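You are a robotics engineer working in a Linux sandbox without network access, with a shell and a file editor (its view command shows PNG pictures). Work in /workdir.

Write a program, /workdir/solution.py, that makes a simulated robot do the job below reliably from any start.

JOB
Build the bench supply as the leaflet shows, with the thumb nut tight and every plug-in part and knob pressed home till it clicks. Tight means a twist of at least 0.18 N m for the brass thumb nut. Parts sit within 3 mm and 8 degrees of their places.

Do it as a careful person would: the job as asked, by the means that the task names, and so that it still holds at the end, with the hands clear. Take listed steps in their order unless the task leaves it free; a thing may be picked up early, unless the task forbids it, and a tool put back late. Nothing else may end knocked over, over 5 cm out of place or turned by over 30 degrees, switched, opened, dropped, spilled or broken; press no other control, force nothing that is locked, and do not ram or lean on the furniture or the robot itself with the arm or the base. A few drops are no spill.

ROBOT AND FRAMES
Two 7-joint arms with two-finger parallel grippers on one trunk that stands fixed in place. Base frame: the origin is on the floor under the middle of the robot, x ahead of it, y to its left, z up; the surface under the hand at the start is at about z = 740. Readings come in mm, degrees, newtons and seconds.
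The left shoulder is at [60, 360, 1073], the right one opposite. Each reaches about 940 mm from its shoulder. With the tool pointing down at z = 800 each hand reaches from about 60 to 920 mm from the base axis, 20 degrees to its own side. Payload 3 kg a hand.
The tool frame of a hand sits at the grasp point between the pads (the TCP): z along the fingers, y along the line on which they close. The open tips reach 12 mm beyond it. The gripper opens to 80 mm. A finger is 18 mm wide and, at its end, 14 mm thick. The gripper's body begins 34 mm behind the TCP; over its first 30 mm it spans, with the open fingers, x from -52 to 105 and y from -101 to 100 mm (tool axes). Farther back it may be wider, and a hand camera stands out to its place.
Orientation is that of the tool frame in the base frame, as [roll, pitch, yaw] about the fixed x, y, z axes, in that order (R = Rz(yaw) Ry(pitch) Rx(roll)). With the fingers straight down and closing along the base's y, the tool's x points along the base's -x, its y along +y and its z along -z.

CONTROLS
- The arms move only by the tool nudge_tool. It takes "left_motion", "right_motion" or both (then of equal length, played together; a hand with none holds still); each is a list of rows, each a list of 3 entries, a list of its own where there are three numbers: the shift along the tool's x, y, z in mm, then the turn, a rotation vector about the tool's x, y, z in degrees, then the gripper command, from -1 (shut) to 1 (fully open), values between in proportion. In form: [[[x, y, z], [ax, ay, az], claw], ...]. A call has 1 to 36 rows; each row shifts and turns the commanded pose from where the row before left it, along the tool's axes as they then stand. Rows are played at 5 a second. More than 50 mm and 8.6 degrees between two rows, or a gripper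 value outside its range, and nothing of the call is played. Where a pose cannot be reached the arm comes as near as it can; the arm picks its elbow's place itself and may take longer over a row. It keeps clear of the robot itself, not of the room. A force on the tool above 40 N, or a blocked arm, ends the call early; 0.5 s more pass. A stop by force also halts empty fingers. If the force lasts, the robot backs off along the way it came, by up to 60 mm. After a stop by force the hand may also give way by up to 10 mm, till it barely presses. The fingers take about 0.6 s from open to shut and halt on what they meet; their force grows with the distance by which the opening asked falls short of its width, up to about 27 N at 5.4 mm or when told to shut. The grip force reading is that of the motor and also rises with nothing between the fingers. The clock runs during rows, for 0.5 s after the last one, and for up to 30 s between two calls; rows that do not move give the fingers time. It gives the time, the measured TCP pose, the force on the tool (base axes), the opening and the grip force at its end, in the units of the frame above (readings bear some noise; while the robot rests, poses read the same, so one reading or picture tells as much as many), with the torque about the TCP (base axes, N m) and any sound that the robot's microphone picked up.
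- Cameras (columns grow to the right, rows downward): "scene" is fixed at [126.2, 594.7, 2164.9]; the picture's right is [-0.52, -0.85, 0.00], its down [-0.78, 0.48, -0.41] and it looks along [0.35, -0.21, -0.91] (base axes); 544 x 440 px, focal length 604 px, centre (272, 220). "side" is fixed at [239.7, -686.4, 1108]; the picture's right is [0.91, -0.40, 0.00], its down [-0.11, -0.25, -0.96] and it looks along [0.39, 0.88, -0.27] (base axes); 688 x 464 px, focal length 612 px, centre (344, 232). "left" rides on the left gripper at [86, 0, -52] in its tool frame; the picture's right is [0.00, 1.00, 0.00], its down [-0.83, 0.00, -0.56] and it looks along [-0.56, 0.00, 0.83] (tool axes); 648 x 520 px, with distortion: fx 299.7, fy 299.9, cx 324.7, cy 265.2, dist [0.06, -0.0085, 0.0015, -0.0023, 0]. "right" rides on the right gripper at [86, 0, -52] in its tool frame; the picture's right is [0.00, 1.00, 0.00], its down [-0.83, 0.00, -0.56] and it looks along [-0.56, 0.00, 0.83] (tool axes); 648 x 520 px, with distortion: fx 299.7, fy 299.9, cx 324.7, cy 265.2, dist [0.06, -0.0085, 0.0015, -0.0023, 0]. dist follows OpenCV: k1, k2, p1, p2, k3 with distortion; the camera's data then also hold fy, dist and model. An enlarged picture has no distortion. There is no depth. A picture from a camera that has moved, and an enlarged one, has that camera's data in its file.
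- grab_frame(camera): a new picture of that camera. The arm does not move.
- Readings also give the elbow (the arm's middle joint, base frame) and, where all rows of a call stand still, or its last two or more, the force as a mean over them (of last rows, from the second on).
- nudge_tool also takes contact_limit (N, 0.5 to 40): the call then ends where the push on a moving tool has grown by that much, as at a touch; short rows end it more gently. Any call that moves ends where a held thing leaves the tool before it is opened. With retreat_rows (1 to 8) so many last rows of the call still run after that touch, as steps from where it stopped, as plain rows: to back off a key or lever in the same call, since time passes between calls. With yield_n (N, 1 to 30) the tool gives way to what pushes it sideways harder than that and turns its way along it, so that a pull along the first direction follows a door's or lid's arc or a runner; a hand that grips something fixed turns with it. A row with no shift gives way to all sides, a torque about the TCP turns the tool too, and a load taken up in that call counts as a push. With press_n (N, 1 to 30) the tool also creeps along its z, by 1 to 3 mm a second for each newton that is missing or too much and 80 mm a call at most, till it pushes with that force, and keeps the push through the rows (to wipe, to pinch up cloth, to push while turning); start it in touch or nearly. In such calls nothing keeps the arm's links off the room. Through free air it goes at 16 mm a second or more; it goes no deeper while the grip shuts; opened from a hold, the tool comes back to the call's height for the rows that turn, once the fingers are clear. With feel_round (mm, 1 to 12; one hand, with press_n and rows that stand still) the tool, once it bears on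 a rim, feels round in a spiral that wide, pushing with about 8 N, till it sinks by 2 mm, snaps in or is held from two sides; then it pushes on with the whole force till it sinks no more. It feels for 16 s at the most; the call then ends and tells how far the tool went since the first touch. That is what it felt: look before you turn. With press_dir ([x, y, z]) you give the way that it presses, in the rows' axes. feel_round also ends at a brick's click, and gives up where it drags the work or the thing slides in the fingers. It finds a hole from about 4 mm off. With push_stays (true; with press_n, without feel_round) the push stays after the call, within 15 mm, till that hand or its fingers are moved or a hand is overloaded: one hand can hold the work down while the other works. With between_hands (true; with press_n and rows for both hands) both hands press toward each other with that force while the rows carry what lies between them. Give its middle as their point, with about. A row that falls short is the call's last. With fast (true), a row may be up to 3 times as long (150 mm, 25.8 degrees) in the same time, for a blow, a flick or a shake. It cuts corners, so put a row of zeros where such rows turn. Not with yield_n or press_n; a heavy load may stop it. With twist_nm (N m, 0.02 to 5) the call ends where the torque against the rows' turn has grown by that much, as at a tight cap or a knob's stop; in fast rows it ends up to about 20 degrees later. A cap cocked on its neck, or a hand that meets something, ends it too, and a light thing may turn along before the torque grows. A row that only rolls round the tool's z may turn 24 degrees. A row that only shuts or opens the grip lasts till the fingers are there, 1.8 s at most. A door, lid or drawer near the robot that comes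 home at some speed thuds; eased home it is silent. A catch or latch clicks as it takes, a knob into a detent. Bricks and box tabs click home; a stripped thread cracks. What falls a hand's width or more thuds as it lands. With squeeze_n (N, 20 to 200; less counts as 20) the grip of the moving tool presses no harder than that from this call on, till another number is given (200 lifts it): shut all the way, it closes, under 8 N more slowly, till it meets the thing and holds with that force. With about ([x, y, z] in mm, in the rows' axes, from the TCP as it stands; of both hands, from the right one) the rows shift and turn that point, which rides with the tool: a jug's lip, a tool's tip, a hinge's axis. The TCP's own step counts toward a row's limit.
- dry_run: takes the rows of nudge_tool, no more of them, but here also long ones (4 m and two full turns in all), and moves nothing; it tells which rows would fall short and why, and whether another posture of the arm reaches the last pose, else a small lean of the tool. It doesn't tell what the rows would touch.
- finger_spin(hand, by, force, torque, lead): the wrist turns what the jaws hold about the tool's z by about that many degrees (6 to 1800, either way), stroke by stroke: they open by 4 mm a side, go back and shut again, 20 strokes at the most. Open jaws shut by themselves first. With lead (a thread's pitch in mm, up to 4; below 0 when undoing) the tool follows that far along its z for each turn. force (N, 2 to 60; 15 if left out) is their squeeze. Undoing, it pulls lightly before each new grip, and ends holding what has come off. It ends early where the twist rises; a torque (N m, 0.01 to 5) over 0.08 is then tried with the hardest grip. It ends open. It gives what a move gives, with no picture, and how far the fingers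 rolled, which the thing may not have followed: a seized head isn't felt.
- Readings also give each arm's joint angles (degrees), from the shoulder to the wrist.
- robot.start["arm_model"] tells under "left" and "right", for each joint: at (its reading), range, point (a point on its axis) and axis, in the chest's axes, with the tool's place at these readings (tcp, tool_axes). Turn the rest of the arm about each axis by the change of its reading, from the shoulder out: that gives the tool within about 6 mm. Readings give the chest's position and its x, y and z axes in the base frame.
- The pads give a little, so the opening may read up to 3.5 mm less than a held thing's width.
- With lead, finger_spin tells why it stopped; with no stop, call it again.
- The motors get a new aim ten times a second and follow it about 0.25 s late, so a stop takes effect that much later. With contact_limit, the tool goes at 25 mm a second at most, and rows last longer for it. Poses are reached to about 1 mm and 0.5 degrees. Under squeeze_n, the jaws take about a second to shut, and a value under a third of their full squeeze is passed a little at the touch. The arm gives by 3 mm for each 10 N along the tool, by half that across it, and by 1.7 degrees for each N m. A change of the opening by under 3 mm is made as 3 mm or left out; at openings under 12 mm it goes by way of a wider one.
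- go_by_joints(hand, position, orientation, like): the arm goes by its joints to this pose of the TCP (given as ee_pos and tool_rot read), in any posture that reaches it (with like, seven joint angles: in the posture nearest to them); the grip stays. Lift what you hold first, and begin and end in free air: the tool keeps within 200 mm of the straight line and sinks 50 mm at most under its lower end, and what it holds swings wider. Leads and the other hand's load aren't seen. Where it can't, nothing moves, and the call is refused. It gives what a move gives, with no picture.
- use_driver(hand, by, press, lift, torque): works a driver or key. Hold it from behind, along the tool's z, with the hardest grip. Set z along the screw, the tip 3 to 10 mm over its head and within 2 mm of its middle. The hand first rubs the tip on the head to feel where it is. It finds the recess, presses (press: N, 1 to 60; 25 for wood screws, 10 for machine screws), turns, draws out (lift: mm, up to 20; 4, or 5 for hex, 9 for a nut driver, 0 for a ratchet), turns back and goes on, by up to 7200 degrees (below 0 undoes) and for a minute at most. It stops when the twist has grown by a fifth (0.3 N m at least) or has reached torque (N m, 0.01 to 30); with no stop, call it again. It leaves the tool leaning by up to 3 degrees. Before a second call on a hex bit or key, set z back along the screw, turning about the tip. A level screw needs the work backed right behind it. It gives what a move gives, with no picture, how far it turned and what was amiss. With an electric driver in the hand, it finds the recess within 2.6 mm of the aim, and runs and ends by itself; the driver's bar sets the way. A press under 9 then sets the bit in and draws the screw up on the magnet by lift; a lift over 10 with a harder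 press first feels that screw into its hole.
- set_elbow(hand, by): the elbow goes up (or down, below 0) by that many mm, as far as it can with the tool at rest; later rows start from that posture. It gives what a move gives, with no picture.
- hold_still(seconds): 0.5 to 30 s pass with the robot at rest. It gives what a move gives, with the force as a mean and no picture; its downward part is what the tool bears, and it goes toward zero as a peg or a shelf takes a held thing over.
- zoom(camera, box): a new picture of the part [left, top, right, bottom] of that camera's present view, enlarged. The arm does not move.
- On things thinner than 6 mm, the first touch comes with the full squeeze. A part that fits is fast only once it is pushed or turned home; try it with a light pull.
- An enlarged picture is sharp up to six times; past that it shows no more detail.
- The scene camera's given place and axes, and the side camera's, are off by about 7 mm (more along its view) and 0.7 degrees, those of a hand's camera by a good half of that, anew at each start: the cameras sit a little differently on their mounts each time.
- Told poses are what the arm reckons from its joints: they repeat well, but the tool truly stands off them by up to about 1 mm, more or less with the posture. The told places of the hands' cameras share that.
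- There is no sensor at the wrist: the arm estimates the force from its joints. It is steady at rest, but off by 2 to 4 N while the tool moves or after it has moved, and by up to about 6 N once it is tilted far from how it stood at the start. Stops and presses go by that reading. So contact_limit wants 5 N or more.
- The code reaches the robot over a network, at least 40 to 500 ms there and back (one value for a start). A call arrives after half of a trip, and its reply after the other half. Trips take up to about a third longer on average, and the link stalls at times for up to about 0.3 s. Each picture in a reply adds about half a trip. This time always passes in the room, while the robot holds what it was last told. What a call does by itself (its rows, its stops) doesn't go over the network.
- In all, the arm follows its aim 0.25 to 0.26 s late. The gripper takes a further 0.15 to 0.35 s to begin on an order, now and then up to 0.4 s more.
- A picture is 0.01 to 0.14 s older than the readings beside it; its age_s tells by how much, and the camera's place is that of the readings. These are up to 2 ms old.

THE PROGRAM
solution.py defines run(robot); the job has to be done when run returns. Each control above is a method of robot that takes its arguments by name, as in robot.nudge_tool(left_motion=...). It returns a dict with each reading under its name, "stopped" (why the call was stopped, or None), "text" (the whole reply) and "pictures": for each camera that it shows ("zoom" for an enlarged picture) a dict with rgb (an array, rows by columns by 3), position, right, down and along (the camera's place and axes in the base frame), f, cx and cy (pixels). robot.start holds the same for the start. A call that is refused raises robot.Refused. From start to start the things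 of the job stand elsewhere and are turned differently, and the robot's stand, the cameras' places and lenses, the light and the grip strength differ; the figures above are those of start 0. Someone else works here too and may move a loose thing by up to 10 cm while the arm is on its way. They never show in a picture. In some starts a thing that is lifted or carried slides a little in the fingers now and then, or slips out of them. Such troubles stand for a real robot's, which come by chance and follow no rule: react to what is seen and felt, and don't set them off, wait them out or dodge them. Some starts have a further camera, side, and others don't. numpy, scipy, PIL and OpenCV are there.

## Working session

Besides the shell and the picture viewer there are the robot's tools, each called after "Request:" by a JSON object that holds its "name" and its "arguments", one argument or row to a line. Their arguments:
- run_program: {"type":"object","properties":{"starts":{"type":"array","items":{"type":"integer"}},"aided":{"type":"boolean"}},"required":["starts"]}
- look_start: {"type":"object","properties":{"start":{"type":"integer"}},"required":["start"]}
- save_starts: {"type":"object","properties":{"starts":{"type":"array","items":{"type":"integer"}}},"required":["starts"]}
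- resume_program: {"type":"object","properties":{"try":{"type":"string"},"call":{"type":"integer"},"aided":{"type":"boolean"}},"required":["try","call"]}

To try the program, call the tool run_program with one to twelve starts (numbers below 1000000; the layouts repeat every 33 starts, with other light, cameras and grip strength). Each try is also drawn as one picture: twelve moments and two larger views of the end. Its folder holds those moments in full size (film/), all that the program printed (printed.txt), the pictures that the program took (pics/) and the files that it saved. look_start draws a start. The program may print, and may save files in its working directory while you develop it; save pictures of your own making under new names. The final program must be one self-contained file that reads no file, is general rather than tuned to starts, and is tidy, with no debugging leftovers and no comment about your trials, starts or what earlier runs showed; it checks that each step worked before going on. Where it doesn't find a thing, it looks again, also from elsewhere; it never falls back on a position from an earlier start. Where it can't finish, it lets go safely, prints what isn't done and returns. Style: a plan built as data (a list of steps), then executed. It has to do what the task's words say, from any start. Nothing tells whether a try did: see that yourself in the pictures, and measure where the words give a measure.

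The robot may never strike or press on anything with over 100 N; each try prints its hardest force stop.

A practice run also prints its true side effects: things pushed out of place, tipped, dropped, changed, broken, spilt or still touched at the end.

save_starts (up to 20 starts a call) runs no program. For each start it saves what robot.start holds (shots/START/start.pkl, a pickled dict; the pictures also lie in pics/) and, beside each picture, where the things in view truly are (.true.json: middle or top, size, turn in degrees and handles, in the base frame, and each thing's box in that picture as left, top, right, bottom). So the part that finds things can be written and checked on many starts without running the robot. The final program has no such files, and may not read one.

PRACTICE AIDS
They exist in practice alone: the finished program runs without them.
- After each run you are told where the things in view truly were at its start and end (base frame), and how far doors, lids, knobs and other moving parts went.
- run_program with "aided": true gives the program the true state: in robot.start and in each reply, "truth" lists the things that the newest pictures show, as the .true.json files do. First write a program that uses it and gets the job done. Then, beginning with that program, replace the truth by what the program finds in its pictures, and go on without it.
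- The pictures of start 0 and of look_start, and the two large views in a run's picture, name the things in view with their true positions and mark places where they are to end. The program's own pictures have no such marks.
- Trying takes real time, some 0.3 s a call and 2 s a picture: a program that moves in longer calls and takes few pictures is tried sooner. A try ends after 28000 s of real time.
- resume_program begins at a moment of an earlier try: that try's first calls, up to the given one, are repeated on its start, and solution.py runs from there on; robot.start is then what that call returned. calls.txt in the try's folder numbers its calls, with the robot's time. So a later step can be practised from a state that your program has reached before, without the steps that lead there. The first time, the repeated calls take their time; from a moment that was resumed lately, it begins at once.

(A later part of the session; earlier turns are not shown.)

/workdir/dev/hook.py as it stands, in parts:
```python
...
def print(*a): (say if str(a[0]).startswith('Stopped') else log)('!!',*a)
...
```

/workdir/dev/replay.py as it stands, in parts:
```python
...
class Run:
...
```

```bash
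cd /workdir; cat src/e_view.py src/f_find.py; cat dev/replay.py dev/lg.sh dev/ed.py; ls runs
```

```text
# ---------------------------------------------------------------- pictures

@dataclass
class Camera:
    """A hand's camera: its pose in the tool's frame, and the tint of the bench in its pictures."""
    mount: np.ndarray
    tint: np.ndarray = None


class View:
    """An undistorted picture, with a mask of the pixels that may be used."""

    def __init__(self, picture, camera, tool, opening):
        self.camera, self.tool, self.opening, self.rgb = camera, tool, opening, picture['rgb']
        self.lens = np.array([[picture['f'], 0, picture['cx']], [0, picture['f'], picture['cy']], [0, 0, 1]])
        self.size = np.array(self.rgb.shape[1::-1])
        self.free = np.zeros(self.rgb.shape[:2], np.uint8)
        self.unhide()

    @property
    def pose(self):
        return self.tool @ self.camera.mount

    def pixels(self, points):
        """Where points that are given in the camera's frame show."""
        points = points @ self.lens.T
        return points[..., :2] / np.maximum(points[..., 2:], 5)

    def project(self, points):
        return self.pixels(carry(inverse(self.pose), points))

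    def shows(self, pixels):
        column, row = np.moveaxis(np.clip(pixels + 0.5, 0, self.size - 1).astype(int), -1, 0)
        return self.free[row, column] > 0

    def unhide(self):
        self.free[3:-3, 3:-3] = 1

    def hide(self, solids, pose, margin=1.0):
        """Masks where solids show, and a margin (mm) round them."""
        for solid in solids:
            points = carry(inverse(self.pose) @ pose, solid.corners)
            if points[:, 2].max() > 10:
                outline = cv2.convexHull(self.pixels(points).astype(np.int32))
                width = 2 * margin * self.lens[0, 0] / max(points[:, 2].mean(), 40)
                cv2.fillConvexPoly(self.free, outline, 0)
                cv2.polylines(self.free, [outline], True, 0, int(width) + 3)

    def keep(self, solid, pose):
        """Masks all but where the top of a solid shows."""
        low, high = solid.corners.min(0), solid.corners.max(0)
        column, row = np.meshgrid(*map(np.arange, self.size))
        seen = inverse(pose) @ self.pose
        rays = np.dstack([column, row, np.ones_like(row)]) @ (seen[:3, :3] @ np.linalg.inv(self.lens)).T
        hits = seen[:2, 3] + rays[..., :2] * (high[2] - seen[2, 3]) / np.minimum(rays[..., 2:], -1e-6)
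        self.free &= ((low[:2] < hits) & (hits < high[:2])).all(2)

    def bench_tint(self):
        """The colour cast, for a picture that shows mostly bench."""
        rgb = cv2.GaussianBlur(self.rgb.astype(np.float32), (0, 0), 0.7) + 4
        return np.median((rgb / rgb[..., 1:2])[self.free > 0], axis=0) / [0.82, 1, 1.2]

    def reduced(self, point):
        """The picture at no more than a pixel and a half to the mm at a point."""
        factor = int(self.lens[0, 0] / np.linalg.norm(point - self.pose[:3, 3]) / 1.5 + 1)
        if factor == 1:
            return self
        width, height = self.size // factor
        rgb, free = (cv2.resize(image[:height * factor, :width * factor], (width, height),
                                interpolation=cv2.INTER_AREA) for image in (self.rgb, self.free))
        cx, cy = (self.lens[:2, 2] + 0.5) / factor - 0.5
        view = View(dict(rgb=rgb, f=self.lens[0, 0] / factor, cx=cx, cy=cy), self.camera, self.tool, self.opening)
        view.free &= free
        return view

    @cached_property
    def tones(self):
        return cv2.GaussianBlur(np.sqrt(self.rgb / np.float32(255)), (0, 0), 0.8)

    @cached_property
    def strokes(self):
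        """How plainly an edge runs through each pixel: cosine and sine of twice its normal's angle."""
        across, down = (cv2.Sobel(self.tones, cv2.CV_32F, *order, scale=1 / 8) for order in ((1, 0), (0, 1)))
        xx, yy, xy = (across ** 2).sum(2), (down ** 2).sum(2), (across * down).sum(2)
        strokes = np.dstack([xx - yy, 2 * xy]) / (xx + yy + 0.012 ** 2)[..., None]
        return (127 * cv2.GaussianBlur(strokes, (0, 0), 1.0)).astype(np.int8)

    @cached_property
    def evidence(self):
        """For each pixel and paint, how far the pixel speaks for it or against it."""
        rgb = cv2.GaussianBlur(self.rgb.astype(np.float32), (0, 0), 0.7) + 4
        hue, saturation, light = cv2.split(cv2.cvtColor(rgb / np.float32(self.camera.tint), cv2.COLOR_RGB2HSV))
        hue = (hue + 60) % 360 - 60

        def within(values, limits, softness):
            return (np.minimum(values - limits[0], limits[1] - values) / softness + 0.5).clip(0, 1)

        def tinted(paint):
            return within(hue, paint.hue, 8) * within(saturation, paint.saturation, 0.1)

        bench = tinted(BENCH) > 0.5
        light /= np.median(light[bench] if bench.mean() > 0.08 else light) / 1.15
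        bench = tinted(BENCH) * within(light, BENCH.light, 0.2)
        layers = []
        for name, paint in PAINTS.items():
            alike = tinted(paint) * within(light, paint.light, 0.3)
            if name == 'black':
                alike = np.maximum(alike, 0.8 * within(light, (-1, 0.45), 0.2))
            layers.append(127 * (alike - (1 - alike) * (0.6 + bench * (paint.contrast - 0.6))))
        return np.dstack([layer.astype(np.int8) for layer in layers + [0 * hue]])

    def judge(self, shape, poses):
        """For each pose of a shape: sums of colour and edge evidence, their counts, and its area."""
        seen = (inverse(self.pose) @ poses).astype(np.float32)
        eyes = -np.einsum('nij,ni->nj', seen[:, :3, :3], seen[:, :3, 3]) - shape.middle
        numbers, aspect = np.unique((eyes @ DIRECTIONS.T).argmax(1), return_inverse=True)
        edges, faces, halos, areas = (np.array(column) for column in zip(*map(shape.aspect, numbers)))
        lens = self.lens.astype(np.float32) @ seen[:, :3]

        def locate(points):
            spots = lens[:, :, :3] @ points.transpose(0, 2, 1) + lens[:, :, 3:]
            spots = spots[:, :2] / np.maximum(spots[:, 2:], 5)
            column, row = (np.clip(spots[:, k] + 0.5, 0, self.size[k] - 1).astype(np.int32) for k in (0, 1))
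            index = row * self.size[0] + column
            return spots, index, self.free.ravel()[index].astype(np.float32)

        chosen = faces[aspect]
        _, index, painted = locate(shape.face[chosen])
        colour = self.evidence.ravel()[index * self.evidence.shape[2] + shape.paint[chosen]] * painted
        _, index, around = locate(halos[aspect])
        spill = self.evidence.ravel()[index * self.evidence.shape[2] + shape.main_paint].clip(0) * around
        chosen = edges[aspect]
        spots, index, outlined = locate(shape.edge[chosen])
        run = lens[:, :, :3] @ shape.along[chosen].transpose(0, 2, 1)
        x, y = (run[:, k] - spots[:, k] * run[:, 2] for k in (0, 1))
        strokes = self.strokes.reshape(-1, 2)[index]
        edge = (strokes[..., 0] * (y * y - x * x) - strokes[..., 1] * (2 * x * y)) / (x * x + y * y + 1e-3)
        return np.array([(colour.mean(1) - 1.2 * spill.mean(1)) / 127, (edge * outlined).mean(1) / 127,
                         painted.mean(1), outlined.mean(1), areas[aspect]])

    def match(self, shape, seen, reach):
        """Looks for a shape's edges within reach (mm) of where they should show.

        Gives the edge samples, the pixels found for them, the normals there in mm a pixel, and
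        how many samples were looked for."""
        shown, _ = shape.edges_from(inverse(seen)[:3, 3], lambda points: self.shows(self.pixels(carry(seen, points))))
        points = shape.edge[shown]
        if not len(points):
            return points, np.zeros((0, 2)), np.zeros((0, 2)), 0
        ahead = carry(seen, points)
        pixels = self.pixels(ahead)
        along = unit(self.pixels(carry(seen, points + 0.1 * shape.along[shown])) - pixels)
        normal = along[:, ::-1] * [-1, 1]
        grain = ahead[:, 2:] / self.lens[0, 0]
        span = np.maximum(reach / grain, 1.6)
        steps = np.arange(-span.max() - 1, span.max() + 1.5, 0.5)
        profile = 0
        for aside in (-1.5, 0, 1.5):
            line = ((pixels + aside * along)[:, None] + steps[:, None] * normal[:, None]).astype(np.float32)
            profile += cv2.remap(self.tones, line, None, cv2.INTER_LINEAR, borderMode=cv2.BORDER_REPLICATE) / 3
        slope = np.linalg.norm(profile[:, 2:] - profile[:, :-2], axis=2)
        before, here, after, steps = slope[:, :-2], slope[:, 1:-1], slope[:, 2:], steps[2:-2]
        appeal = np.minimum(here, 0.06) * (here > before) * (here >= after) * (here > 0.012)
        appeal *= np.exp(-0.5 * (steps / (0.6 * span)) ** 2) * (abs(steps) <= span)
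        best = np.arange(len(points)), appeal.argmax(1)
        before, here, after = before[best], here[best], after[best]
        offset = steps[best[1]] + 0.25 * (before - after) / np.minimum(before - 2 * here + after, -1e-9)
        pixels = pixels + normal * offset[:, None]
        found = (appeal[best] > 0) & self.shows(pixels)
        return points[found], pixels[found], (normal * grain)[found], len(points)


def fit_edges(pairs, seen_with, doubt, reaches):
    """Finds the unknowns that lay the edges of shapes onto those of pictures.

    pairs are (view, shape); seen_with(unknowns) gives each shape's pose in its camera's frame;
    doubt is how far each unknown may lie from zero. Also gives the share of edges that fit."""
    doubt = np.asarray(doubt, float)
    unknowns, support = np.zeros(len(doubt)), 0.0
    for reach in reaches:
        matches = [view.match(shape, seen, reach) for (view, shape), seen in zip(pairs, seen_with(unknowns))]

        def misses(values):
            return np.concatenate([((view.pixels(carry(seen, points)) - pixels) * normals).sum(1)
                                   for (view, _), seen, (points, pixels, normals, _)
                                   in zip(pairs, seen_with(values), matches)])
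        miss = misses(unknowns)
        if len(miss) < 12:
            return unknowns, 0.0
        slopes = np.transpose([misses(unknowns + step) - miss for step in np.eye(len(doubt)) * 0.01]) / 0.01
        grain = np.concatenate([np.linalg.norm(normals, axis=1) for _, _, normals, _ in matches])
        step = np.zeros(len(doubt))
        for _ in range(6):
            weight = 3 / (1 + ((miss + slopes @ step) / (0.25 * reach + 0.3 * grain)) ** 2)
            step = -np.linalg.solve(slopes.T * weight @ slopes + np.diag(doubt ** -2),
                                    slopes.T * weight @ miss + unknowns / doubt ** 2)
        unknowns = unknowns + step
        support = (abs(miss + slopes @ step) < 0.25 + 0.6 * grain).sum() / sum(match[3] for match in matches)
    return unknowns, support


def refine(shape, views, pose, doubt=(4, 4, 4, 8, 8, 8), reaches=(2.5, 1.5, 0.9, 0.6), axes=None):
    """A shape's pose, fitted to its edges; doubt is along and about the axes of a given frame."""
    pivot = frame(None if axes is None else axes[:3, :3], pose[:3, 3])
    eyes, rest = [inverse(view.pose) @ pivot for view in views], inverse(pivot) @ pose
    step, support = fit_edges([(view, shape) for view in views],
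                              lambda step: [eye @ nudged(step) @ rest for eye in eyes], doubt, reaches)
    return pivot @ nudged(step) @ rest, support


def likeness(shape, views, poses):
    """How well the pictures bear out each pose, from -1 to 1, and the area that this rests on."""
    colour, edge, painted, outlined, area = sum(view.judge(shape, poses) for view in views)
    return (colour / (painted + 0.15) + edge / (outlined + 0.15)) / 2, area / len(views)


def jittered(poses, spread, random, axes=None):
    """Poses shifted and turned at random about their own origins, along the axes of a frame."""
    axes = np.eye(3) if axes is None else axes[:3, :3]
    steps = random.normal(size=(len(poses), 6)) * spread
    moved = poses.copy()
    moved[:, :3, :3] = Rotation.from_rotvec(steps[:, 3:] @ axes.T, degrees=True).as_matrix() @ poses[:, :3, :3]
    moved[:, :3, 3] += steps[:, :3] @ axes.T
    return moved


def climb(merit, seeds, spread, keep=10, settle=None, axes=None, apart=None):
    """Improves the best unlike ones of many poses by random trials; gives them, the best first."""
    random = np.random.default_rng(0)
    settle = settle or (lambda poses: poses)
    seeds = settle(np.array(seeds))
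    scores = np.concatenate([merit(seeds[k:k + 2000]) for k in range(0, len(seeds), 2000)])
    chosen = []
    for index in np.argsort(-scores)[:600]:
        if len(chosen) < keep and not (apart and chosen and not apart(seeds[index], seeds[chosen])):
            chosen.append(index)
    poses, scores = seeds[chosen], scores[chosen]
    for scale in (1, 1, 0.7, 0.7, 0.5, 0.4, 0.3, 0.2, 0.15):
        used = random.random((len(poses) * 30, 6)) < 0.6
        trials = settle(jittered(np.repeat(poses, 30, axis=0), scale * used * spread, random, axes))
        trial_scores = merit(trials).reshape(len(poses), 30)
        best = trial_scores.argmax(1)
        better = trial_scores.max(1) > scores
        poses[better] = trials.reshape(-1, 30, 4, 4)[better, best[better]]
        scores = np.maximum(scores, trial_scores.max(1))
    order = np.argsort(-scores)
    return poses[order], scores[order]


# ---------------------------------------------------------------- finding things

def sight_fingers(view):
    """Shifts the mount of a picture's camera till the pads show where they are."""
    pads = Shape(finger_solids(view.opening)[:2], 1, 2)
    offsets = itertools.product(np.arange(-16, 17, 2), np.arange(-12, 13, 1.5), np.arange(-12, 13, 1.5))
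    facing = frame(view.camera.mount[:3, :3] @ turn(X, -15)[:3, :3])
    seeds = [view.tool @ shift(carry(facing, offset[::-1])) for offset in offsets]
    poses, _ = climb(lambda poses: likeness(pads, [view], poses)[0], seeds, [1, 1, 1, 0, 0, 0], keep=20)
    fits = [refine(pads, [view], pose, (2, 2, 2, 0.01, 0.01, 0.01), (1, 0.6, 0.4)) for pose in poses[:5]]
    pose, support = max(fits, key=lambda fit: fit[1])
    view.camera.mount = inverse(pose) @ view.pose
    return support


def align(shape, views, pose, spread, doubt, reaches=(2.5, 1.5, 0.9, 0.6)):
    """A flat-lying shape's pose, searched for within spread (mm) of a guess, and its support."""
    steps = np.linspace(-spread, spread, int(spread / 1.2) * 2 + 1)
    seeds = [shift(x, y, 0) @ pose for x in steps for y in steps]
    turns = np.degrees(spread / shape.size.max()) / 3
    poses, _ = climb(lambda poses: likeness(shape, views, poses)[0], seeds,
                     [1.5, 1.5, min(doubt[2], 1.5), 0, 0, turns], keep=8,
                     apart=lambda pose, others: distances(pose, others).min() > 2.5)
    return max((refine(shape, views, pose, doubt, reaches) for pose in poses[:3]), key=lambda fit: fit[1])


def distances(pose, others):
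    return np.linalg.norm(others[:, :3, 3] - pose[:3, 3], axis=1)


def calibrate(finger_views, board_views, board):
    """Fits a camera's mount and the board's pose to pictures of the fingers and of the board."""
    camera = board_views[0].camera
    pairs = [(view, Shape(finger_solids(view.opening), 0.4, 20)) for view in finger_views]
    found = [inverse(camera.mount)] * len(pairs)
    for view in board_views:
        pose, support = align(BOARD, [view], board, 8, (4, 4, 4, 0.5, 0.5, 1))
        if support > 0.6:
            pairs.append((view, BOARD))
            found.append(inverse(view.pose) @ pose)
    if len(pairs) < len(finger_views) + 2:
        return board, 0.0

    def seen_with(values):
        tool_seen, moved = inverse(camera.mount) @ nudged(values[:6]), board @ nudged(values[6:])
        return [tool_seen @ inverse(view.tool) @ moved if shape is BOARD else tool_seen for view, shape in pairs]

    def misses(values):
        rows = [values / doubt]
        for (view, shape), seen, alone in zip(pairs, seen_with(values), found):
            points = shape.edge[::25]
            pixels = view.pixels(carry(alone, points))
            rows.append((view.pixels(carry(seen, points)) - pixels)[view.shows(pixels)].ravel())
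        return np.concatenate(rows)

    doubt = np.array([1, 1, 1, 1, 1, 1, 6, 6, 6, 0.02, 0.02, 2])
    rough = least_squares(misses, np.zeros(12), loss='soft_l1').x
    rest, support = fit_edges(pairs, lambda values: seen_with(rough + values), doubt, (1.2, 0.8, 0.5))
    camera.mount = inverse(nudged((rough + rest)[:6])) @ camera.mount
    return board @ nudged((rough + rest)[6:]), support


def spots_of(shape, views, corners, height, count):
    """Places on the bench, between two corners, that have the colours of a shape."""
    x, y = np.meshgrid(*(np.arange(low, high, 3.0) for low, high in zip(*corners)))
    points = np.dstack([x, y, 0 * x + height])
    shares = np.bincount(shape.paint, minlength=len(PAINTS)) / len(shape.paint)
    paints = np.flatnonzero(shares[:len(PAINTS)] > 0.2)
    total, weight = 0, 0.3
    for view in views:
        pixels = view.project(points)
        layer = view.evidence[..., paints].max(2).clip(0).astype(np.float32)
        shown = view.shows(pixels)
        total = total + shown * cv2.remap(layer, pixels.astype(np.float32), None, cv2.INTER_LINEAR)
        weight = weight + shown
    width = np.median(shape.size) / 3
    score = cv2.GaussianBlur(total / weight / 127, (0, 0), width / 3)
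    score = (score - 0.8 * cv2.GaussianBlur(score, (0, 0), width * 1.2)) * (weight > 1)
    spots = []
    while len(spots) < count and score.max() > 0.04:
        spots.append(points.reshape(-1, 3)[score.argmax()])
        score[np.linalg.norm(points - spots[-1], axis=2) < 2.2 * width] = 0
    return spots


def best_views(views, point, count):
    """The pictures that show most of the surroundings of a point, and that largest."""
    around = point + 20 * DIRECTIONS[::8]

    def worth(view):
        ahead = carry(inverse(view.pose), point)
        return view.shows(view.project(around)).mean() ** 2 * view.lens[0, 0] / np.linalg.norm(ahead)
    return [view for view in sorted(views, key=worth, reverse=True)[:count] if worth(view) > 0.15]


def find_board(views, height):
    """The board's pose and its support, without a guess."""
    for spot in spots_of(BOARD, views, ((250, -400), (1000, 900)), height, 1):
        shown = best_views(views, spot, 1) or views[:1]
        steps = np.arange(-48, 49, 8)
        seeds = [shift(spot + [x, y, 0]) @ turn(Z, yaw) for yaw in range(0, 360, 6) for x in steps for y in steps]
        poses, _ = climb(lambda poses: likeness(BOARD, shown, poses)[0], seeds, [5, 5, 1, 0, 0, 2], keep=24)
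        return max((align(BOARD, shown, pose @ turn(Z, half), 9, (4, 4, 4, 0.5, 0.5, 2))
                    for pose in poses[:2] for half in (0, 180)), key=lambda fit: fit[1])
    return None, 0.0


def find_mat(views, board):
    """The pose of the mat that the board lies on, and its support."""
    seeds = [shift(board[:3, 3] + [x, y, -16]) for x in np.arange(-130, 131, 3) for y in np.arange(-250, 251, 4)]
    poses, _ = climb(lambda poses: likeness(MAT, views, poses)[0], seeds, [3, 3, 0, 0, 0, 1.5], keep=20)
    return refine(MAT, views, poses[0], (4, 4, 0.01, 0.01, 0.01, 1), (4, 2.5, 1.5, 1))


def find_leaflet(views, mat):
    """The pose of the leaflet that leans behind the mat, and its support."""
    seeds = [mat @ shift(x, y, 0) @ LEAFLET_ON_MAT for x in np.arange(-50, 51, 4) for y in np.arange(-150, 151, 5)]
    poses, _ = climb(lambda poses: likeness(LEAFLET, views, poses)[0], seeds, [4, 4, 0, 0, 0, 3], keep=20)
    return refine(LEAFLET, views, poses[0], (5, 5, 1, 0.5, 1, 2), (4, 2.5, 1.5))


class Ground:
    """The heights that loose parts can rest on."""
    CORNER, CELL = np.array([100, -700]), 2.0

    def __init__(self, table, things):
        self.heights = np.full((900, 550), table, np.float32)
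        outlines = [carry(pose, solid.corners) for solids, pose in things for solid in solids]
        for points in sorted(outlines, key=lambda points: points[:, 2].max()):
            cells = np.int32(16 * (points[:, :2] - self.CORNER) / self.CELL)
            cv2.fillConvexPoly(self.heights, cv2.convexHull(cells), float(points[:, 2].max()), shift=4)
        self.heights = cv2.erode(self.heights, np.ones((2, 2), np.uint8))

    def under(self, points):
        cells = np.clip((points[..., :2] - self.CORNER) / self.CELL + 0.5, 0, [549, 899]).astype(int)
        return self.heights[cells[..., 1], cells[..., 0]]

    def drop(self, kind, poses):
        """The poses raised or lowered till the part touches."""
        points = kind.rim @ poses[:, :3, :3].transpose(0, 2, 1) + poses[:, None, :3, 3]
        poses = poses.copy()
        poses[:, 2, 3] += (self.under(points) - points[..., 2]).max(1)
        return poses


RESTS = [np.eye(4), turn(X, 90), turn(Y, 90), turn(X, 180)]


@dataclass
class Sighting:
    kind: Kind
    pose: np.ndarray
    quality: float
    support: float

    @property
    def worth(self):
        """How sure it is from afar, where colour tells most."""
        return self.quality + 0.3 * self.support

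    @property
    def firmness(self):
        """How sure it is from close by, where edges tell most."""
        return self.support + 0.5 * self.quality


def search_part(kind, views, spot, ground, guess=None):
    """The likeliest pose of a part that rests near a spot."""
    random = np.random.default_rng(1)
    steps = np.array([-1, 0, 1]) * kind.radius / 4
    seeds = np.array([shift(spot + [x, y, 0]) @ turn(Z, yaw) @ rest
                      for rest in RESTS for yaw in range(0, 360, 15) for x in steps for y in steps])
    seeds = np.vstack([seeds, jittered(seeds, [3, 3, 0, 16, 16, 5], random)])
    if guess is not None:
        seeds = np.vstack([seeds, [guess], jittered(np.array([guess] * 200), [1.5, 1.5, 0, 4, 4, 4], random)])

    coarse = [view.reduced(spot) for view in views]

    def merit(poses):
        quality, area = likeness(kind.shape, coarse, poses)
        askew = np.sqrt(1 - np.minimum(abs(poses[:, 2, 2:] if kind.round else poses[:, 2, :3]), 1) ** 2)
        askew = np.minimum(askew.min(1), abs(poses[:, 2, 2])) if kind.round else askew.min(1)
        unusual = 0.15 * np.minimum(askew, 0.3) + 0.08 * (poses[:, 2, 2] < -0.7)
        return quality * (area / kind.radius ** 2) ** 0.3 - unusual

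    def apart(pose, others):
        alike = others[:, :3, 2] @ pose[:3, 2] > 0.95
        if not kind.round:
            alike &= abs(others[:, :3, 0] @ pose[:3, 0]) > 0.95
        return not (alike & (distances(pose, others) < kind.radius / 3)).any()

    poses, scores = climb(merit, seeds, [2.5, 2.5, 0, 8, 8, 8], 10, lambda poses: ground.drop(kind, poses), apart=apart)
    fits = [refine(kind.shape, views, pose, (2, 2, 1.5, 5, 5, 5), (1.8, 1.2, 0.8, 0.6))
            for pose in poses[:3][scores[:3] > scores[0] - 0.06]]
    if guess is not None:
        fits.append(refine(kind.shape, views, guess, (3, 3, 2, 5, 5, 5), (3, 1.8, 1.2, 0.8, 0.6)))
    poses, supports = (np.array(column) for column in zip(*fits))
    scores = merit(poses) + 0.3 * supports
    best = (scores if guess is None else scores + supports - np.minimum(distances(guess, poses), 10) / 70).argmax()
    return Sighting(kind, poses[best], likeness(kind.shape, coarse, poses)[0][best], supports[best])


def search_held(kind, views, guess, tool, spread):
    """The likeliest pose of a part in the fingers; spread is along and about the tool's axes."""
    spread = np.array(spread, float)
    coarse = [view.reduced(guess[:3, 3]) for view in views]
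    seeds = np.vstack([[guess], jittered(np.array([guess] * 1500), spread, np.random.default_rng(2), tool)])

    def merit(poses):
        shifts = (poses[:, :3, 3] - guess[:3, 3]) @ tool[:3, :3]
        turns = Rotation.from_matrix(poses[:, :3, :3] @ guess[:3, :3].T).as_rotvec(degrees=True) @ tool[:3, :3]
        return likeness(kind.shape, coarse, poses)[0] - 0.012 * ((np.c_[shifts, turns] / spread) ** 2).sum(1)

    poses, _ = climb(merit, seeds, spread / 3, 8, axes=tool)
    fits = [refine(kind.shape, views, pose, spread / 2, (1.5, 1, 0.7, 0.5), tool) for pose in (guess, *poses[:2])]
    poses, supports = (np.array(column) for column in zip(*fits))
    best = (merit(poses) + 1.5 * supports).argmax()
    return Sighting(kind, poses[best], likeness(kind.shape, coarse, poses)[0][best], supports[best])


def overlap(kind, pose, other, other_pose):
    """Whether two parts would have to lie in one another."""
    if np.linalg.norm(pose[:3, 3] - other_pose[:3, 3]) > kind.radius + other.radius:
        return False
    return any((abs(carry(inverse(there) @ here, 0.6 * a.rim)) < b.shape.size / 2).all(1).mean() > 0.1
               for a, here, b, there in ((kind, pose, other, other_pose), (other, other_pose, kind, pose)))


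def find_parts(kinds, views, corners, ground, mirages):
    """Sightings of as many of the wanted parts as the pictures show, but for known mirages."""
    sightings = []
    for kind in dict.fromkeys(kinds):
        alike = sum(other.shape.main_paint == kind.shape.main_paint for other in kinds)
        for spot in spots_of(kind.shape, views, corners, ground.heights.min() + 18, alike + 4):
            shown = best_views(views, spot, 3)
            if shown:
                sightings.append(search_part(kind, shown, spot, ground))
    sightings = [s for s in sightings if s.worth > 0.75 or not any(
        kind is s.kind and np.linalg.norm(point - s.pose[:3, 3]) < 15 for kind, point in mirages)]
    taken = []
    for sighting in sorted(sightings, key=lambda sighting: -sighting.worth):
        if (sighting.quality > 0.2 and sum(s.kind is sighting.kind for s in taken) < kinds.count(sighting.kind)
                and not any(overlap(sighting.kind, sighting.pose, s.kind, s.pose) for s in taken)):
            taken.append(sighting)
    return taken
from tools import *
KINDS={s.kind.name:s.kind for s in PLAN}
class Run:
    def __init__(s,name):
        s.dir=sorted(glob.glob(f'/workdir/runs/{name}*'.replace('/*','')))[0]; s.d=pickle.load(open(s.dir+'/dev.pkl','rb')); s.info={v['n']:v for v in s.d['views']}; s.events=s.d['events']; s.states=s.d['states']
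        s.files=dict(zip(sorted(s.info),sorted(glob.glob(s.dir+'/pics/*_zoom.png'),key=lambda f:int(f.split('/')[-1].split('_')[0]))[-len(s.info):]))
    def bench(s,st):
        b=Bench([x.kind for x in PLAN]); b.board,b.mat,b.leaflet=st['board'],st['mat'],st['leaflet']
        for p,d in zip(b.parts,st['parts']): vars(p).update(d)
        return b
    def view(s,n,st=None):
        i=s.info[n]; a=st['arms'][i['side']=='right'] if st else i
        L=i['lens']; v=View(dict(rgb=np.ascontiguousarray(cv2.imread(s.files[n])[:,:,::-1]),f=L[0,0],cx=L[0,2],cy=L[1,2]),Camera(a['mount'],a['tint']),i['tool'],i['opening']); v.n=n; v.info=i; return v
    def job(s,st):
        start=dict(s.d['start']); start['pictures']={k:{**p,'rgb':np.zeros(p['shape'],np.uint8)} for k,p in start['pictures'].items()}
        class R: pass
        r=R(); r.start=start; j=Job(r,PLAN); b=j.bench; b.board,b.mat,b.leaflet=st['board'],st['mat'],st['leaflet']
        for p,d in zip(b.parts,st['parts']): vars(p).update(d)
        for a,d in zip((j.left,j.right),st['arms']):
            a.camera.mount,a.camera.tint,a.claw,a.hold=d['mount'],d['tint'],d['claw'],d['hold']; a.load=None if d['load'] is None else b.parts[d['load']]
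            if 'readings' in st: a.readings.update(st['readings'])
        return j
    def ev(s,what,n=None): return [e for e in s.events if e['what']==what and (n is None or e['n']==n)]
#!/bin/bash
# lg.sh RUN FROM TO : log without plain moves
awk -v a=${2:-0} -v b=${3:-99999} '{n=substr($1,2)+0} n>=a && n<=b' /workdir/runs/$1/log.txt | grep -vE "^\[[0-9]+\] +nudge_tool (left|right) n[0-9]+  t.* g[-0-9.]+ *$" | sed -e 's/; the commanded pose now lies on the row.s line, as far along as the tool got//' -e 's/the force on the tool changed by as much as was asked/CONTACT/g' -e 's/nudge_tool //' -e 's/  */ /g' | cut -c1-${W:-400}
import os,re; os.chdir('/workdir')
def sub(f,a,b):
    s=open(f).read(); assert a in s,(f,a); open(f,'w').write(s.replace(a,b))
def method(f,name,new):
    """replace a def (method or function) by new text"""
    s=open(f).read(); m=re.search(r'^( *)def '+name+r'\(',s,re.M); ind=m.group(1)
    e=re.search(r'^\n*(?= {0,%d}\S)'%len(ind),s[s.index('\n',m.end())+1:],re.M)
    rest=s[s.index('\n',m.end())+1:]
    lines=rest.split('\n'); k=0
    while k<len(lines) and (not lines[k].strip() or len(lines[k])-len(lines[k].lstrip())>len(ind)): k+=1
    while k and not lines[k-1].strip(): k-=1
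    open(f,'w').write(s[:m.start()]+new.strip('\n')+'\n'+'\n'.join(lines[k:]))
002_start1
003_start0
004_start0
005_start0
006_start0
007_start0
007_start1
007_start5
007_start6
008_start0
009_start0
010_start0
011_start0
012_start0
012_start1
012_start2
012_start5
013_start0
014_start0
014_start1
014_start10
014_start11
014_start2
014_start3
014_start4
014_start5
014_start6
014_start7
014_start8
014_start9
```

```bash
cd /workdir; ls runs/014_start2 | grep -v "^o0" ; sed -n 1,12p runs/014_start2/calls.txt | cut -c1-300; cd dev; cat > j1.py <<'E'
from replay import *
import sys
for name in sys.argv[1:]:
    r=Run(name+'/'); print(name)
    for n,s in r.states.items():
        R=s['readings']; print(n,s['step'],'L',np.round(R['left_ee_pos']),np.round(R['left_joint angles']),'R',np.round(R['right_ee_pos']),np.round(R['right_joint angles']))
E
python3 j1.py 014_start2 014_start3 | cut -c1-200
```

```text
calls.txt
dev.pkl
film
film.png
log.txt
pics
printed.txt
solution.py
1 5.0 s nudge_tool
2 7.2 s nudge_tool
3 7.4 s zoom
4 10.6 s nudge_tool
5 10.9 s zoom
6 13.9 s nudge_tool
7 14.2 s zoom
8 15.9 s nudge_tool
9 16.2 s zoom
10 18.3 s nudge_tool
11 18.6 s zoom
12 23.6 s nudge_tool
014_start2
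56 0 L [ 710.  273. 1014.] [-17.  36.  33.  79. -16.  85.  17.] R [ 380. -499.  992.] [ -8. -30. -17. 160. -11.  50. -15.]
65 0 L [706. 542. 973.] [-30.  38.  16.  77.   2.  82.  35.] R [ 380. -500.  992.] [ -8. -30. -17. 160. -11.  50. -15.]
67 0 L [706. 542. 972.] [-30.  38.  16.  77.   2.  82.  35.] R [ 380. -500.  992.] [ -8. -30. -17. 160. -11.  50. -15.]
79 0 L [658. 546. 823.] [ -47.   47.   35.   94.  -28.   65. -166.] R [ 380. -500.  992.] [ -8. -30. -17. 160. -11.  50. -15.]
88 1 L [662. 348. 838.] [ -7.  27.   7. 126. -12.  11.   8.] R [ 380. -500.  992.] [ -8. -30. -17. 160. -11.  50. -15.]
100 1 L [830. 525. 804.] [-22.  69.  21.  50. -22.  64. -95.] R [ 380. -500.  992.] [ -8. -30. -17. 160. -11.  50. -15.]
112 2 L [676. 348. 860.] [-14.  29.  15. 113. -10.  39.   6.] R [ 380. -500.  992.] [ -8. -30. -17. 160. -11.  50. -15.]
123 2 L [689. 475. 817.] [-10.  36.   0. 106.   0.  38.  49.] R [ 380. -500.  992.] [ -8. -30. -17. 160. -11.  50. -15.]
146 3 L [676. 347. 876.] [ -25.   30.   27.  112.  -20.   42. -118.] R [ 380. -500.  992.] [ -8. -30. -17. 160. -11.  50. -15.]
159 3 L [379. 569. 992.] [-41. -23.   8. 155.   4.  48. -36.] R [681. -61. 816.] [  23.   44.    3.   93.   -2.   44. -141.]
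171 3 L [407.  58. 882.] [  18.    8.   12.  144.   71.   45. -140.] R [ 381. -501.  993.] [-52. -33.  30. 160.  21.  52. -40.]
186 4 L [676. 132. 863.] [ 27.  34.  -8. 103.   6.  44. -74.] R [ 381. -500.  992.] [-52. -33.  30. 160.  21.  52. -40.]
199 4 L [379. 569. 992.] [ -4. -26. -30. 155. -17.  50. -20.] R [435.   5. 803.] [ 11.  28.  30. 130. -32.  28.  71.]
212 4 L [404.  52. 874.] [ 37.   9.  -5. 143.  73.  47.  39.] R [ 382. -499.  993.] [-25. -29.   2. 160.   1.  49. -25.]
227 5 L [676. 264. 839.] [ 28.  33. -20. 111.  18.  38.  -3.] R [ 383. -499.  993.] [-25. -29.   2. 160.   1.  49. -25.]
239 5 L [380. 570. 994.] [  2. -27. -36. 154. -20.  51. -18.] R [ 577. -158.  815.] [  7.  27.  14. 125. -13.  30. -34.]
250 5 L [404.  54. 877.] [ 42.   8. -11. 144.  74.  47.  38.] R [ 379. -501.  993.] [-29. -30.   5. 160.   4.  49. -27.]
265 6 L [676. 200. 845.] [ 36.  35. -22. 107.  19.  42.   3.] R [ 379. -500.  993.] [-29. -30.   5. 160.   4.  49. -27.]
278 6 L [465. 390. 808.] [  43.   21.  -46.  143. -142.    4.   -3.] R [ 379. -500.  993.] [-29. -30.   5. 160.   4.  49. -27.]
291 7 L [611. 392. 822.] [ 25.  36. -39. 117.  64.  63.  34.] R [ 379. -501.  993.] [-29. -30.   5. 160.   4.  49. -27.]
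306 7 L [380. 570. 993.] [  8. -30. -42. 154. -26.  52. -13.] R [446. 348. 802.] [  29.   78.   56.   63.  -66.   52. -165.]
314 7 L [437. 341. 961.] [ 26. -12. -27. 146.   6.  61.  29.] R [ 380. -500.  992.] [-56. -34.  34. 159.  24.  53. -42.]
326 7 L [544. 496. 824.] [ 11.  21. -25. 136.  20.  26.  58.] R [ 380. -500.  992.] [-56. -34.  34. 159.  24.  53. -42.]
330 7 L [371.  56. 815.] [ 34.  13.   9. 149.  -7.  18. -42.] R [ 380. -500.  992.] [-56. -34.  34. 159.  23.  53. -42.]
342 7 L [379. 570. 993.] [-13. -24. -21. 155. -11.  49. -25.] R [358.  54. 801.] [-69. -39. 128. 130.  56.  37.  18.]
355 7 L [404.  50. 873.] [  57.   11.  -26.  142.   76.   52. -142.] R [ 381. -500.  990.] [-52. -32.  30. 160.  20.  52. -39.]
369 8 L [614. 316. 836.] [ 52.  34. -46. 124.  42.  38. -78.] R [ 381. -500.  991.] [-52. -32.  30. 159.  20.  52. -39.]
383 8 L [738. 678. 803.] [  8.  72. -55.  69.  59.  66.  25.] R [ 381. -500.  992.] [-52. -32.  30. 159.  20.  52. -39.]
387 8 L [370.  55. 803.] [112.  34. -58. 144.  62.  32.   2.] R [ 381. -500.  992.] [-52. -33.  30. 159.  20.  52. -39.]
399 8 L [379. 570. 993.] [ 106.   30. -139.  154.   24.   52.  -52.] R [357.  51. 802.] [ 18.  28.  32. 133. -33.  27.  77.]
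411 8 L [401.  49. 872.] [ 145.  -20. -110.  148.   77.   22. -128.] R [ 380. -499.  993.] [-143.   55.  120.  156.  -50.   69.   15.]
423 9 L [614. 276. 835.] [ 139.  -37. -131.  122.  -46.   40.  -12.] R [ 380. -499.  993.] [-143.   55.  120.  156.  -50.   69.   15.]
427 9 L [811. 641. 844.] [ 143.  -74. -137.   42.  -44.   73.   38.] R [ 380. -499.  993.] [-143.   55.  120.  156.  -50.   69.   15.]
429 9 L [811. 641. 844.] [ 143.  -74. -137.   42.  -44.   73.   38.] R [ 380. -500.  993.] [-143.   55.  120.  156.  -50.   69.   15.]
431 9 L [811. 641. 844.] [ 143.  -74. -137.   42.  -44.   73.   38.] R [ 380. -500.  993.] [-143.   55.  120.  156.  -50.   69.   15.]
432 9 L [811. 641. 844.] [ 143.  -74. -137.   42.  -44.   73.   38.] R [ 380. -500.  993.] [-143.   55.  120.  156.  -50.   69.   15.]
434 9 L [811. 641. 844.] [ 143.  -74. -137.   42.  -44.   73.   38.] R [ 380. -500.  993.] [-143.   55.  120.  156.  -50.   69.   15.]
436 9 L [811. 641. 844.] [ 143.  -74. -137.   42.  -44.   73.   38.] R [ 380. -500.  993.] [-143.   55.  120.  156.  -50.   69.   15.]
437 9 L [811. 641. 844.] [ 143.  -74. -137.   42.  -44.   73.   38.] R [ 380. -500.  993.] [-143.   55.  120.  156.  -50.   69.   15.]
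439 9 L [811. 641. 844.] [ 143.  -74. -137.   42.  -44.   73.   38.] R [ 380. -500.  993.] [-143.   55.  120.  156.  -50.   69.   15.]
441 9 L [811. 641. 844.] [ 143.  -74. -137.   42.  -44.   73.   38.] R [ 380. -500.  993.] [-143.   55.  120.  156.  -50.   69.   15.]
442 9 L [811. 641. 844.] [ 143.  -74. -137.   42.  -44.   73.   38.] R [ 380. -500.  993.] [-143.   55.  120.  156.  -50.   69.   15.]
444 9 L [811. 641. 844.] [ 143.  -74. -137.   42.  -44.   73.   38.] R [ 380. -500.  993.] [-143.   55.  120.  156.  -50.   69.   15.]
446 9 L [811. 641. 844.] [ 143.  -74. -137.   42.  -44.   73.   38.] R [ 380. -500.  993.] [-143.   55.  120.  156.  -50.   69.   15.]
447 9 L [811. 641. 844.] [ 143.  -74. -137.   42.  -44.   73.   38.] R [ 380. -500.  993.] [-143.   55.  120.  156.  -50.   69.   15.]
449 9 L [811. 641. 844.] [ 143.  -74. -137.   42.  -44.   73.   38.] R [ 380. -500.  993.] [-143.   55.  120.  156.  -50.   69.   15.]
451 9 L [811. 641. 844.] [ 143.  -74. -137.   42.  -44.   73.   38.] R [ 380. -500.  993.] [-143.   55.  120.  156.  -50.   69.   15.]
452 9 L [811. 641. 844.] [ 143.  -74. -137.   42.  -44.   73.   38.] R [ 380. -500.  993.] [-143.   55.  120.  156.  -50.   69.   15.]
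454 9 L [811. 641. 844.] [ 143.  -74. -137.   42.  -44.   73.   38.] R [ 380. -500.  993.] [-143.   55.  120.  156.  -50.   69.   15.]
456 9 L [811. 641. 844.] [ 143.  -74. -137.   42.  -44.   73.   38.] R [ 380. -500.  993.] [-143.   55.  120.  156.  -50.   69.   15.]
457 9 L [811. 641. 844.] [ 143.  -74. -137.   42.  -44.   73.   38.] R [ 380. -500.  993.] [-143.   55.  120.  156.  -50.   69.   15.]
459 9 L [811. 641. 844.] [ 143.  -74. -137.   42.  -44.   73.   38.] R [ 380. -500.  993.] [-143.   55.  120.  156.  -50.   69.   15.]
461 9 L [811. 641. 844.] [ 143.  -74. -137.   42.  -44.   73.   38.] R [ 380. -500.  993.] [-143.   55.  120.  156.  -50.   69.   15.]
462 9 L [811. 641. 844.] [ 143.  -74. -137.   42.  -44.   73.   38.] R [ 380. -500.  993.] [-143.   55.  120.  156.  -50.   69.   15.]
464 9 L [811. 641. 844.] [ 143.  -74. -137.   42.  -44.   73.   38.] R [ 380. -500.  993.] [-143.   55.  120.  156.  -50.   69.   15.]
466 9 L [811. 641. 844.] [ 143.  -74. -137.   42.  -44.   73.   38.] R [ 380. -500.  993.] [-143.   55.  120.  156.  -50.   69.   15.]
467 9 L [811. 641. 844.] [ 143.  -74. -137.   42.  -44.   73.   38.] R [ 380. -500.  993.] [-143.   55.  120.  156.  -50.   69.   15.]
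469 9 L [811. 641. 844.] [ 143.  -74. -137.   42.  -44.   73.   38.] R [ 380. -500.  993.] [-143.   55.  120.  156.  -50.   69.   15.]
471 9 L [811. 641. 844.] [ 143.  -74. -137.   42.  -44.   73.   38.] R [ 380. -500.  993.] [-143.   55.  120.  156.  -50.   69.   15.]
472 9 L [811. 641. 844.] [ 143.  -74. -137.   42.  -44.   73.   38.] R [ 380. -500.  993.] [-143.   55.  120.  156.  -50.   69.   15.]
474 9 L [811. 641. 844.] [ 143.  -74. -137.   42.  -44.   73.   38.] R [ 380. -500.  993.] [-143.   55.  120.  156.  -50.   69.   15.]
476 9 L [811. 641. 844.] [ 143.  -74. -137.   42.  -44.   73.   38.] R [ 380. -500.  993.] [-143.   55.  120.  156.  -50.   69.   15.]
477 9 L [811. 641. 844.] [ 143.  -74. -137.   42.  -44.   73.   38.] R [ 380. -500.  993.] [-143.   55.  120.  156.  -50.   69.   15.]
479 9 L [811. 641. 844.] [ 143.  -74. -137.   42.  -44.   73.   38.] R [ 380. -500.  993.] [-143.   55.  120.  156.  -50.   69.   15.]
481 9 L [811. 641. 844.] [ 143.  -74. -137.   42.  -44.   73.   38.] R [ 380. -500.  993.] [-143.   55.  120.  156.  -50.   69.   15.]
482 9 L [811. 641. 844.] [ 143.  -74. -137.   42.  -44.   73.   38.] R [ 380. -500.  993.] [-143.   55.  120.  156.  -50.   69.   15.]
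484 9 L [811. 641. 844.] [ 143.  -74. -137.   42.  -44.   73.   38.] R [ 380. -500.  993.] [-143.   55.  120.  156.  -50.   69.   15.]
486 9 L [811. 641. 844.] [ 143.  -74. -137.   42.  -44.   73.   38.] R [ 380. -500.  993.] [-143.   55.  120.  156.  -50.   69.   15.]
014_start3
56 0 L [ 711.  322. 1014.] [-15.  33.  24.  80. -11.  84.  10.] R [ 381. -500.  990.] [ -7. -30. -18. 160. -11.  50. -15.]
62 0 L [761. 668. 961.] [-27.  59.   4.  42.   2.  87.  36.] R [ 381. -500.  990.] [ -7. -30. -18. 160. -11.  50. -15.]
64 0 L [761. 668. 961.] [-27.  59.   4.  42.   2.  87.  36.] R [ 381. -500.  990.] [ -7. -30. -18. 160. -11.  50. -15.]
75 0 L [835. 755. 804.] [ -42.   76.   22.   55.  -64.   11. -137.] R [ 381. -500.  990.] [ -7. -30. -18. 160. -11.  50. -15.]
79 0 L [386.  22. 795.] [ 18.  42.  39. 114. -46.  81.  -4.] R [ 381. -500.  990.] [ -7. -30. -18. 160. -11.  50. -15.]
90 0 L [389.  56. 810.] [ -30.   48.   66.  134.  -50.   54. -121.] R [ 381. -500.  990.] [ -7. -30. -18. 160. -11.  50. -15.]
104 1 L [663. 399. 837.] [-29.  30.  22. 125. -27.  14.   9.] R [ 381. -500.  990.] [ -7. -30. -18. 160. -11.  50. -15.]
115 1 L [758. 542. 813.] [-32.  52.  22.  82. -24.  50. -17.] R [ 381. -500.  990.] [ -7. -30. -18. 160. -11.  50. -15.]
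128 2 L [675. 396. 857.] [-27.  31.  25. 113. -20.  39.   7.] R [ 381. -500.  990.] [ -7. -30. -18. 160. -11.  50. -15.]
139 2 L [728. 650. 815.] [-31.  51.   9.  80.  -9.  49.  41.] R [ 381. -500.  990.] [ -7. -30. -18. 160. -11.  50. -15.]
158 3 L [677. 397. 872.] [ -29.   30.   27.  112.  -20.   42. -118.] R [ 381. -500.  990.] [ -7. -30. -18. 160. -11.  50. -15.]
171 3 L [380. 570. 990.] [-42. -23.   9. 155.   5.  48. -37.] R [ 712. -147.  802.] [ 16.  44.   3.  94.  -3.  42. -71.]
175 3 L [380. 570. 991.] [-42. -23.   9. 155.   5.  48. -37.] R [385.  55. 802.] [ 64.  25. -11. 131.  11.  25.  44.]
186 3 L [380. 570. 991.] [-42. -23.   9. 155.   5.  48. -37.] R [384.  54. 801.] [ 48.  25.   3. 132.  -4.  24. -35.]
198 3 L [407.  57. 880.] [  17.    8.   13.  144.   70.   45. -140.] R [ 381. -500.  989.] [-145.   52.  121.  157.  -47.   66.   13.]
210 4 L [677. 181. 862.] [ 24.  32.  -8. 106.   6.  43. -78.] R [ 382. -500.  989.] [-145.   52.  121.  157.  -47.   66.   13.]
222 4 L [381. 571. 989.] [ -5. -25. -30. 154. -16.  49. -22.] R [478. 175. 818.] [  7.  60.  57.  99. -81.  58. -18.]
234 4 L [406.  50. 869.] [ 33.  11.  -3. 143.  77.  49.  36.] R [ 379. -500.  990.] [-133.   73.  114.  155.  -62.   84.   24.]
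244 5 L [677. 313. 839.] [ 25.  33. -21. 112.  18.  38.  -8.] R [ 380. -499.  990.] [-133.   73.  114.  155.  -62.   84.   24.]
257 5 L [380. 570. 990.] [  1. -26. -35. 154. -19.  50. -18.] R [576. 121. 814.] [  -5.   80.   74.   83.  -78.   75. -171.]
269 5 L [406.  55. 877.] [ 136.  -28. -106.  147.   45.   26. -125.] R [ 379. -500.  988.] [-145.   53.  121.  157.  -48.   66.   13.]
285 6 L [676. 250. 845.] [ 142.  -47. -127.  108.  -49.   50.   40.] R [ 379. -500.  988.] [-145.   53.  121.  157.  -48.   66.   13.]
289 6 L [679. 565. 849.] [ 122.  -50. -133.   94.  -34.   61.   52.] R [ 379. -500.  988.] [-145.   53.  121.  157.  -48.   66.   13.]
291 6 L [679. 565. 849.] [ 122.  -50. -133.   94.  -34.   61.   52.] R [ 379. -500.  988.] [-145.   53.  121.  157.  -48.   66.   13.]
292 6 L [679. 565. 849.] [ 122.  -50. -133.   94.  -34.   61.   52.] R [ 379. -500.  988.] [-145.   53.  121.  157.  -48.   66.   13.]
294 6 L [679. 565. 849.] [ 122.  -50. -133.   94.  -34.   61.   52.] R [ 379. -500.  988.] [-145.   53.  121.  157.  -48.   66.   13.]
295 6 L [679. 565. 849.] [ 122.  -50. -133.   94.  -34.   61.   52.] R [ 379. -500.  988.] [-145.   53.  121.  157.  -48.   66.   13.]
297 6 L [679. 565. 849.] [ 122.  -50. -133.   94.  -34.   61.   52.] R [ 379. -500.  988.] [-145.   53.  121.  157.  -48.   66.   13.]
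298 6 L [679. 565. 849.] [ 122.  -50. -133.   94.  -34.   61.   52.] R [ 379. -500.  988.] [-145.   53.  121.  157.  -48.   66.   13.]
300 6 L [679. 565. 849.] [ 122.  -50. -133.   94.  -34.   61.   52.] R [ 379. -500.  988.] [-145.   53.  121.  157.  -48.   66.   13.]
301 6 L [679. 565. 849.] [ 122.  -50. -133.   94.  -34.   61.   52.] R [ 379. -500.  988.] [-145.   53.  121.  157.  -48.   66.   13.]
303 6 L [679. 565. 849.] [ 122.  -50. -133.   94.  -34.   61.   52.] R [ 379. -500.  988.] [-145.   53.  121.  157.  -48.   66.   13.]
304 6 L [679. 565. 849.] [ 122.  -50. -133.   94.  -34.   61.   52.] R [ 379. -500.  988.] [-145.   53.  121.  157.  -48.   66.   13.]
306 6 L [679. 565. 849.] [ 122.  -50. -133.   94.  -34.   61.   52.] R [ 379. -500.  988.] [-145.   53.  121.  157.  -48.   66.   13.]
308 6 L [679. 565. 849.] [ 122.  -50. -133.   94.  -34.   61.   52.] R [ 379. -500.  988.] [-145.   53.  121.  157.  -48.   66.   13.]
310 6 L [679. 565. 849.] [ 122.  -50. -133.   94.  -34.   61.   52.] R [ 379. -500.  988.] [-145.   53.  121.  157.  -48.   66.   13.]
312 6 L [679. 565. 849.] [ 122.  -50. -133.   94.  -34.   61.   52.] R [ 379. -500.  988.] [-145.   53.  121.  157.  -48.   66.   13.]
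314 6 L [679. 565. 849.] [ 122.  -50. -133.   94.  -34.   61.   52.] R [ 379. -500.  988.] [-145.   53.  121.  157.  -48.   66.   13.]
316 6 L [679. 565. 849.] [ 122.  -50. -133.   94.  -34.   61.   52.] R [ 379. -500.  988.] [-145.   53.  121.  157.  -48.   66.   13.]
318 6 L [679. 565. 849.] [ 122.  -50. -133.   94.  -34.   61.   52.] R [ 379. -500.  988.] [-145.   53.  121.  157.  -48.   66.   13.]
320 6 L [679. 565. 849.] [ 122.  -50. -133.   94.  -34.   61.   52.] R [ 379. -500.  988.] [-145.   53.  121.  157.  -48.   66.   13.]
322 6 L [679. 565. 849.] [ 122.  -50. -133.   94.  -34.   61.   52.] R [ 379. -500.  988.] [-145.   53.  121.  157.  -48.   66.   13.]
324 6 L [679. 565. 849.] [ 122.  -50. -133.   94.  -34.   61.   52.] R [ 379. -500.  988.] [-145.   53.  121.  157.  -48.   66.   13.]
326 6 L [679. 565. 849.] [ 122.  -50. -133.   94.  -34.   61.   52.] R [ 379. -500.  988.] [-145.   53.  121.  157.  -48.   66.   13.]
328 6 L [679. 565. 849.] [ 122.  -50. -133.   94.  -34.   61.   52.] R [ 379. -500.  988.] [-145.   53.  121.  157.  -48.   66.   13.]
330 6 L [679. 565. 849.] [ 122.  -50. -133.   94.  -34.   61.   52.] R [ 379. -500.  988.] [-145.   53.  121.  157.  -48.   66.   13.]
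332 6 L [679. 565. 849.] [ 122.  -50. -133.   94.  -34.   61.   52.] R [ 379. -500.  988.] [-145.   53.  121.  157.  -48.   66.   13.]
334 6 L [679. 565. 849.] [ 122.  -50. -133.   94.  -34.   61.   52.] R [ 379. -500.  988.] [-145.   53.  121.  157.  -48.   66.   13.]
336 6 L [679. 565. 849.] [ 122.  -50. -133.   94.  -34.   61.   52.] R [ 379. -500.  988.] [-145.   53.  121.  157.  -48.   66.   13.]
338 6 L [679. 565. 849.] [ 122.  -50. -133.   94.  -34.   61.   52.] R [ 379. -500.  988.] [-145.   53.  121.  157.  -48.   66.   13.]
340 6 L [679. 565. 849.] [ 122.  -50. -133.   94.  -34.   61.   52.] R [ 379. -500.  988.] [-145.   53.  121.  157.  -48.   66.   13.]
342 6 L [679. 565. 849.] [ 122.  -50. -133.   94.  -34.   61.   52.] R [ 379. -500.  988.] [-145.   53.  121.  157.  -48.   66.   13.]
```

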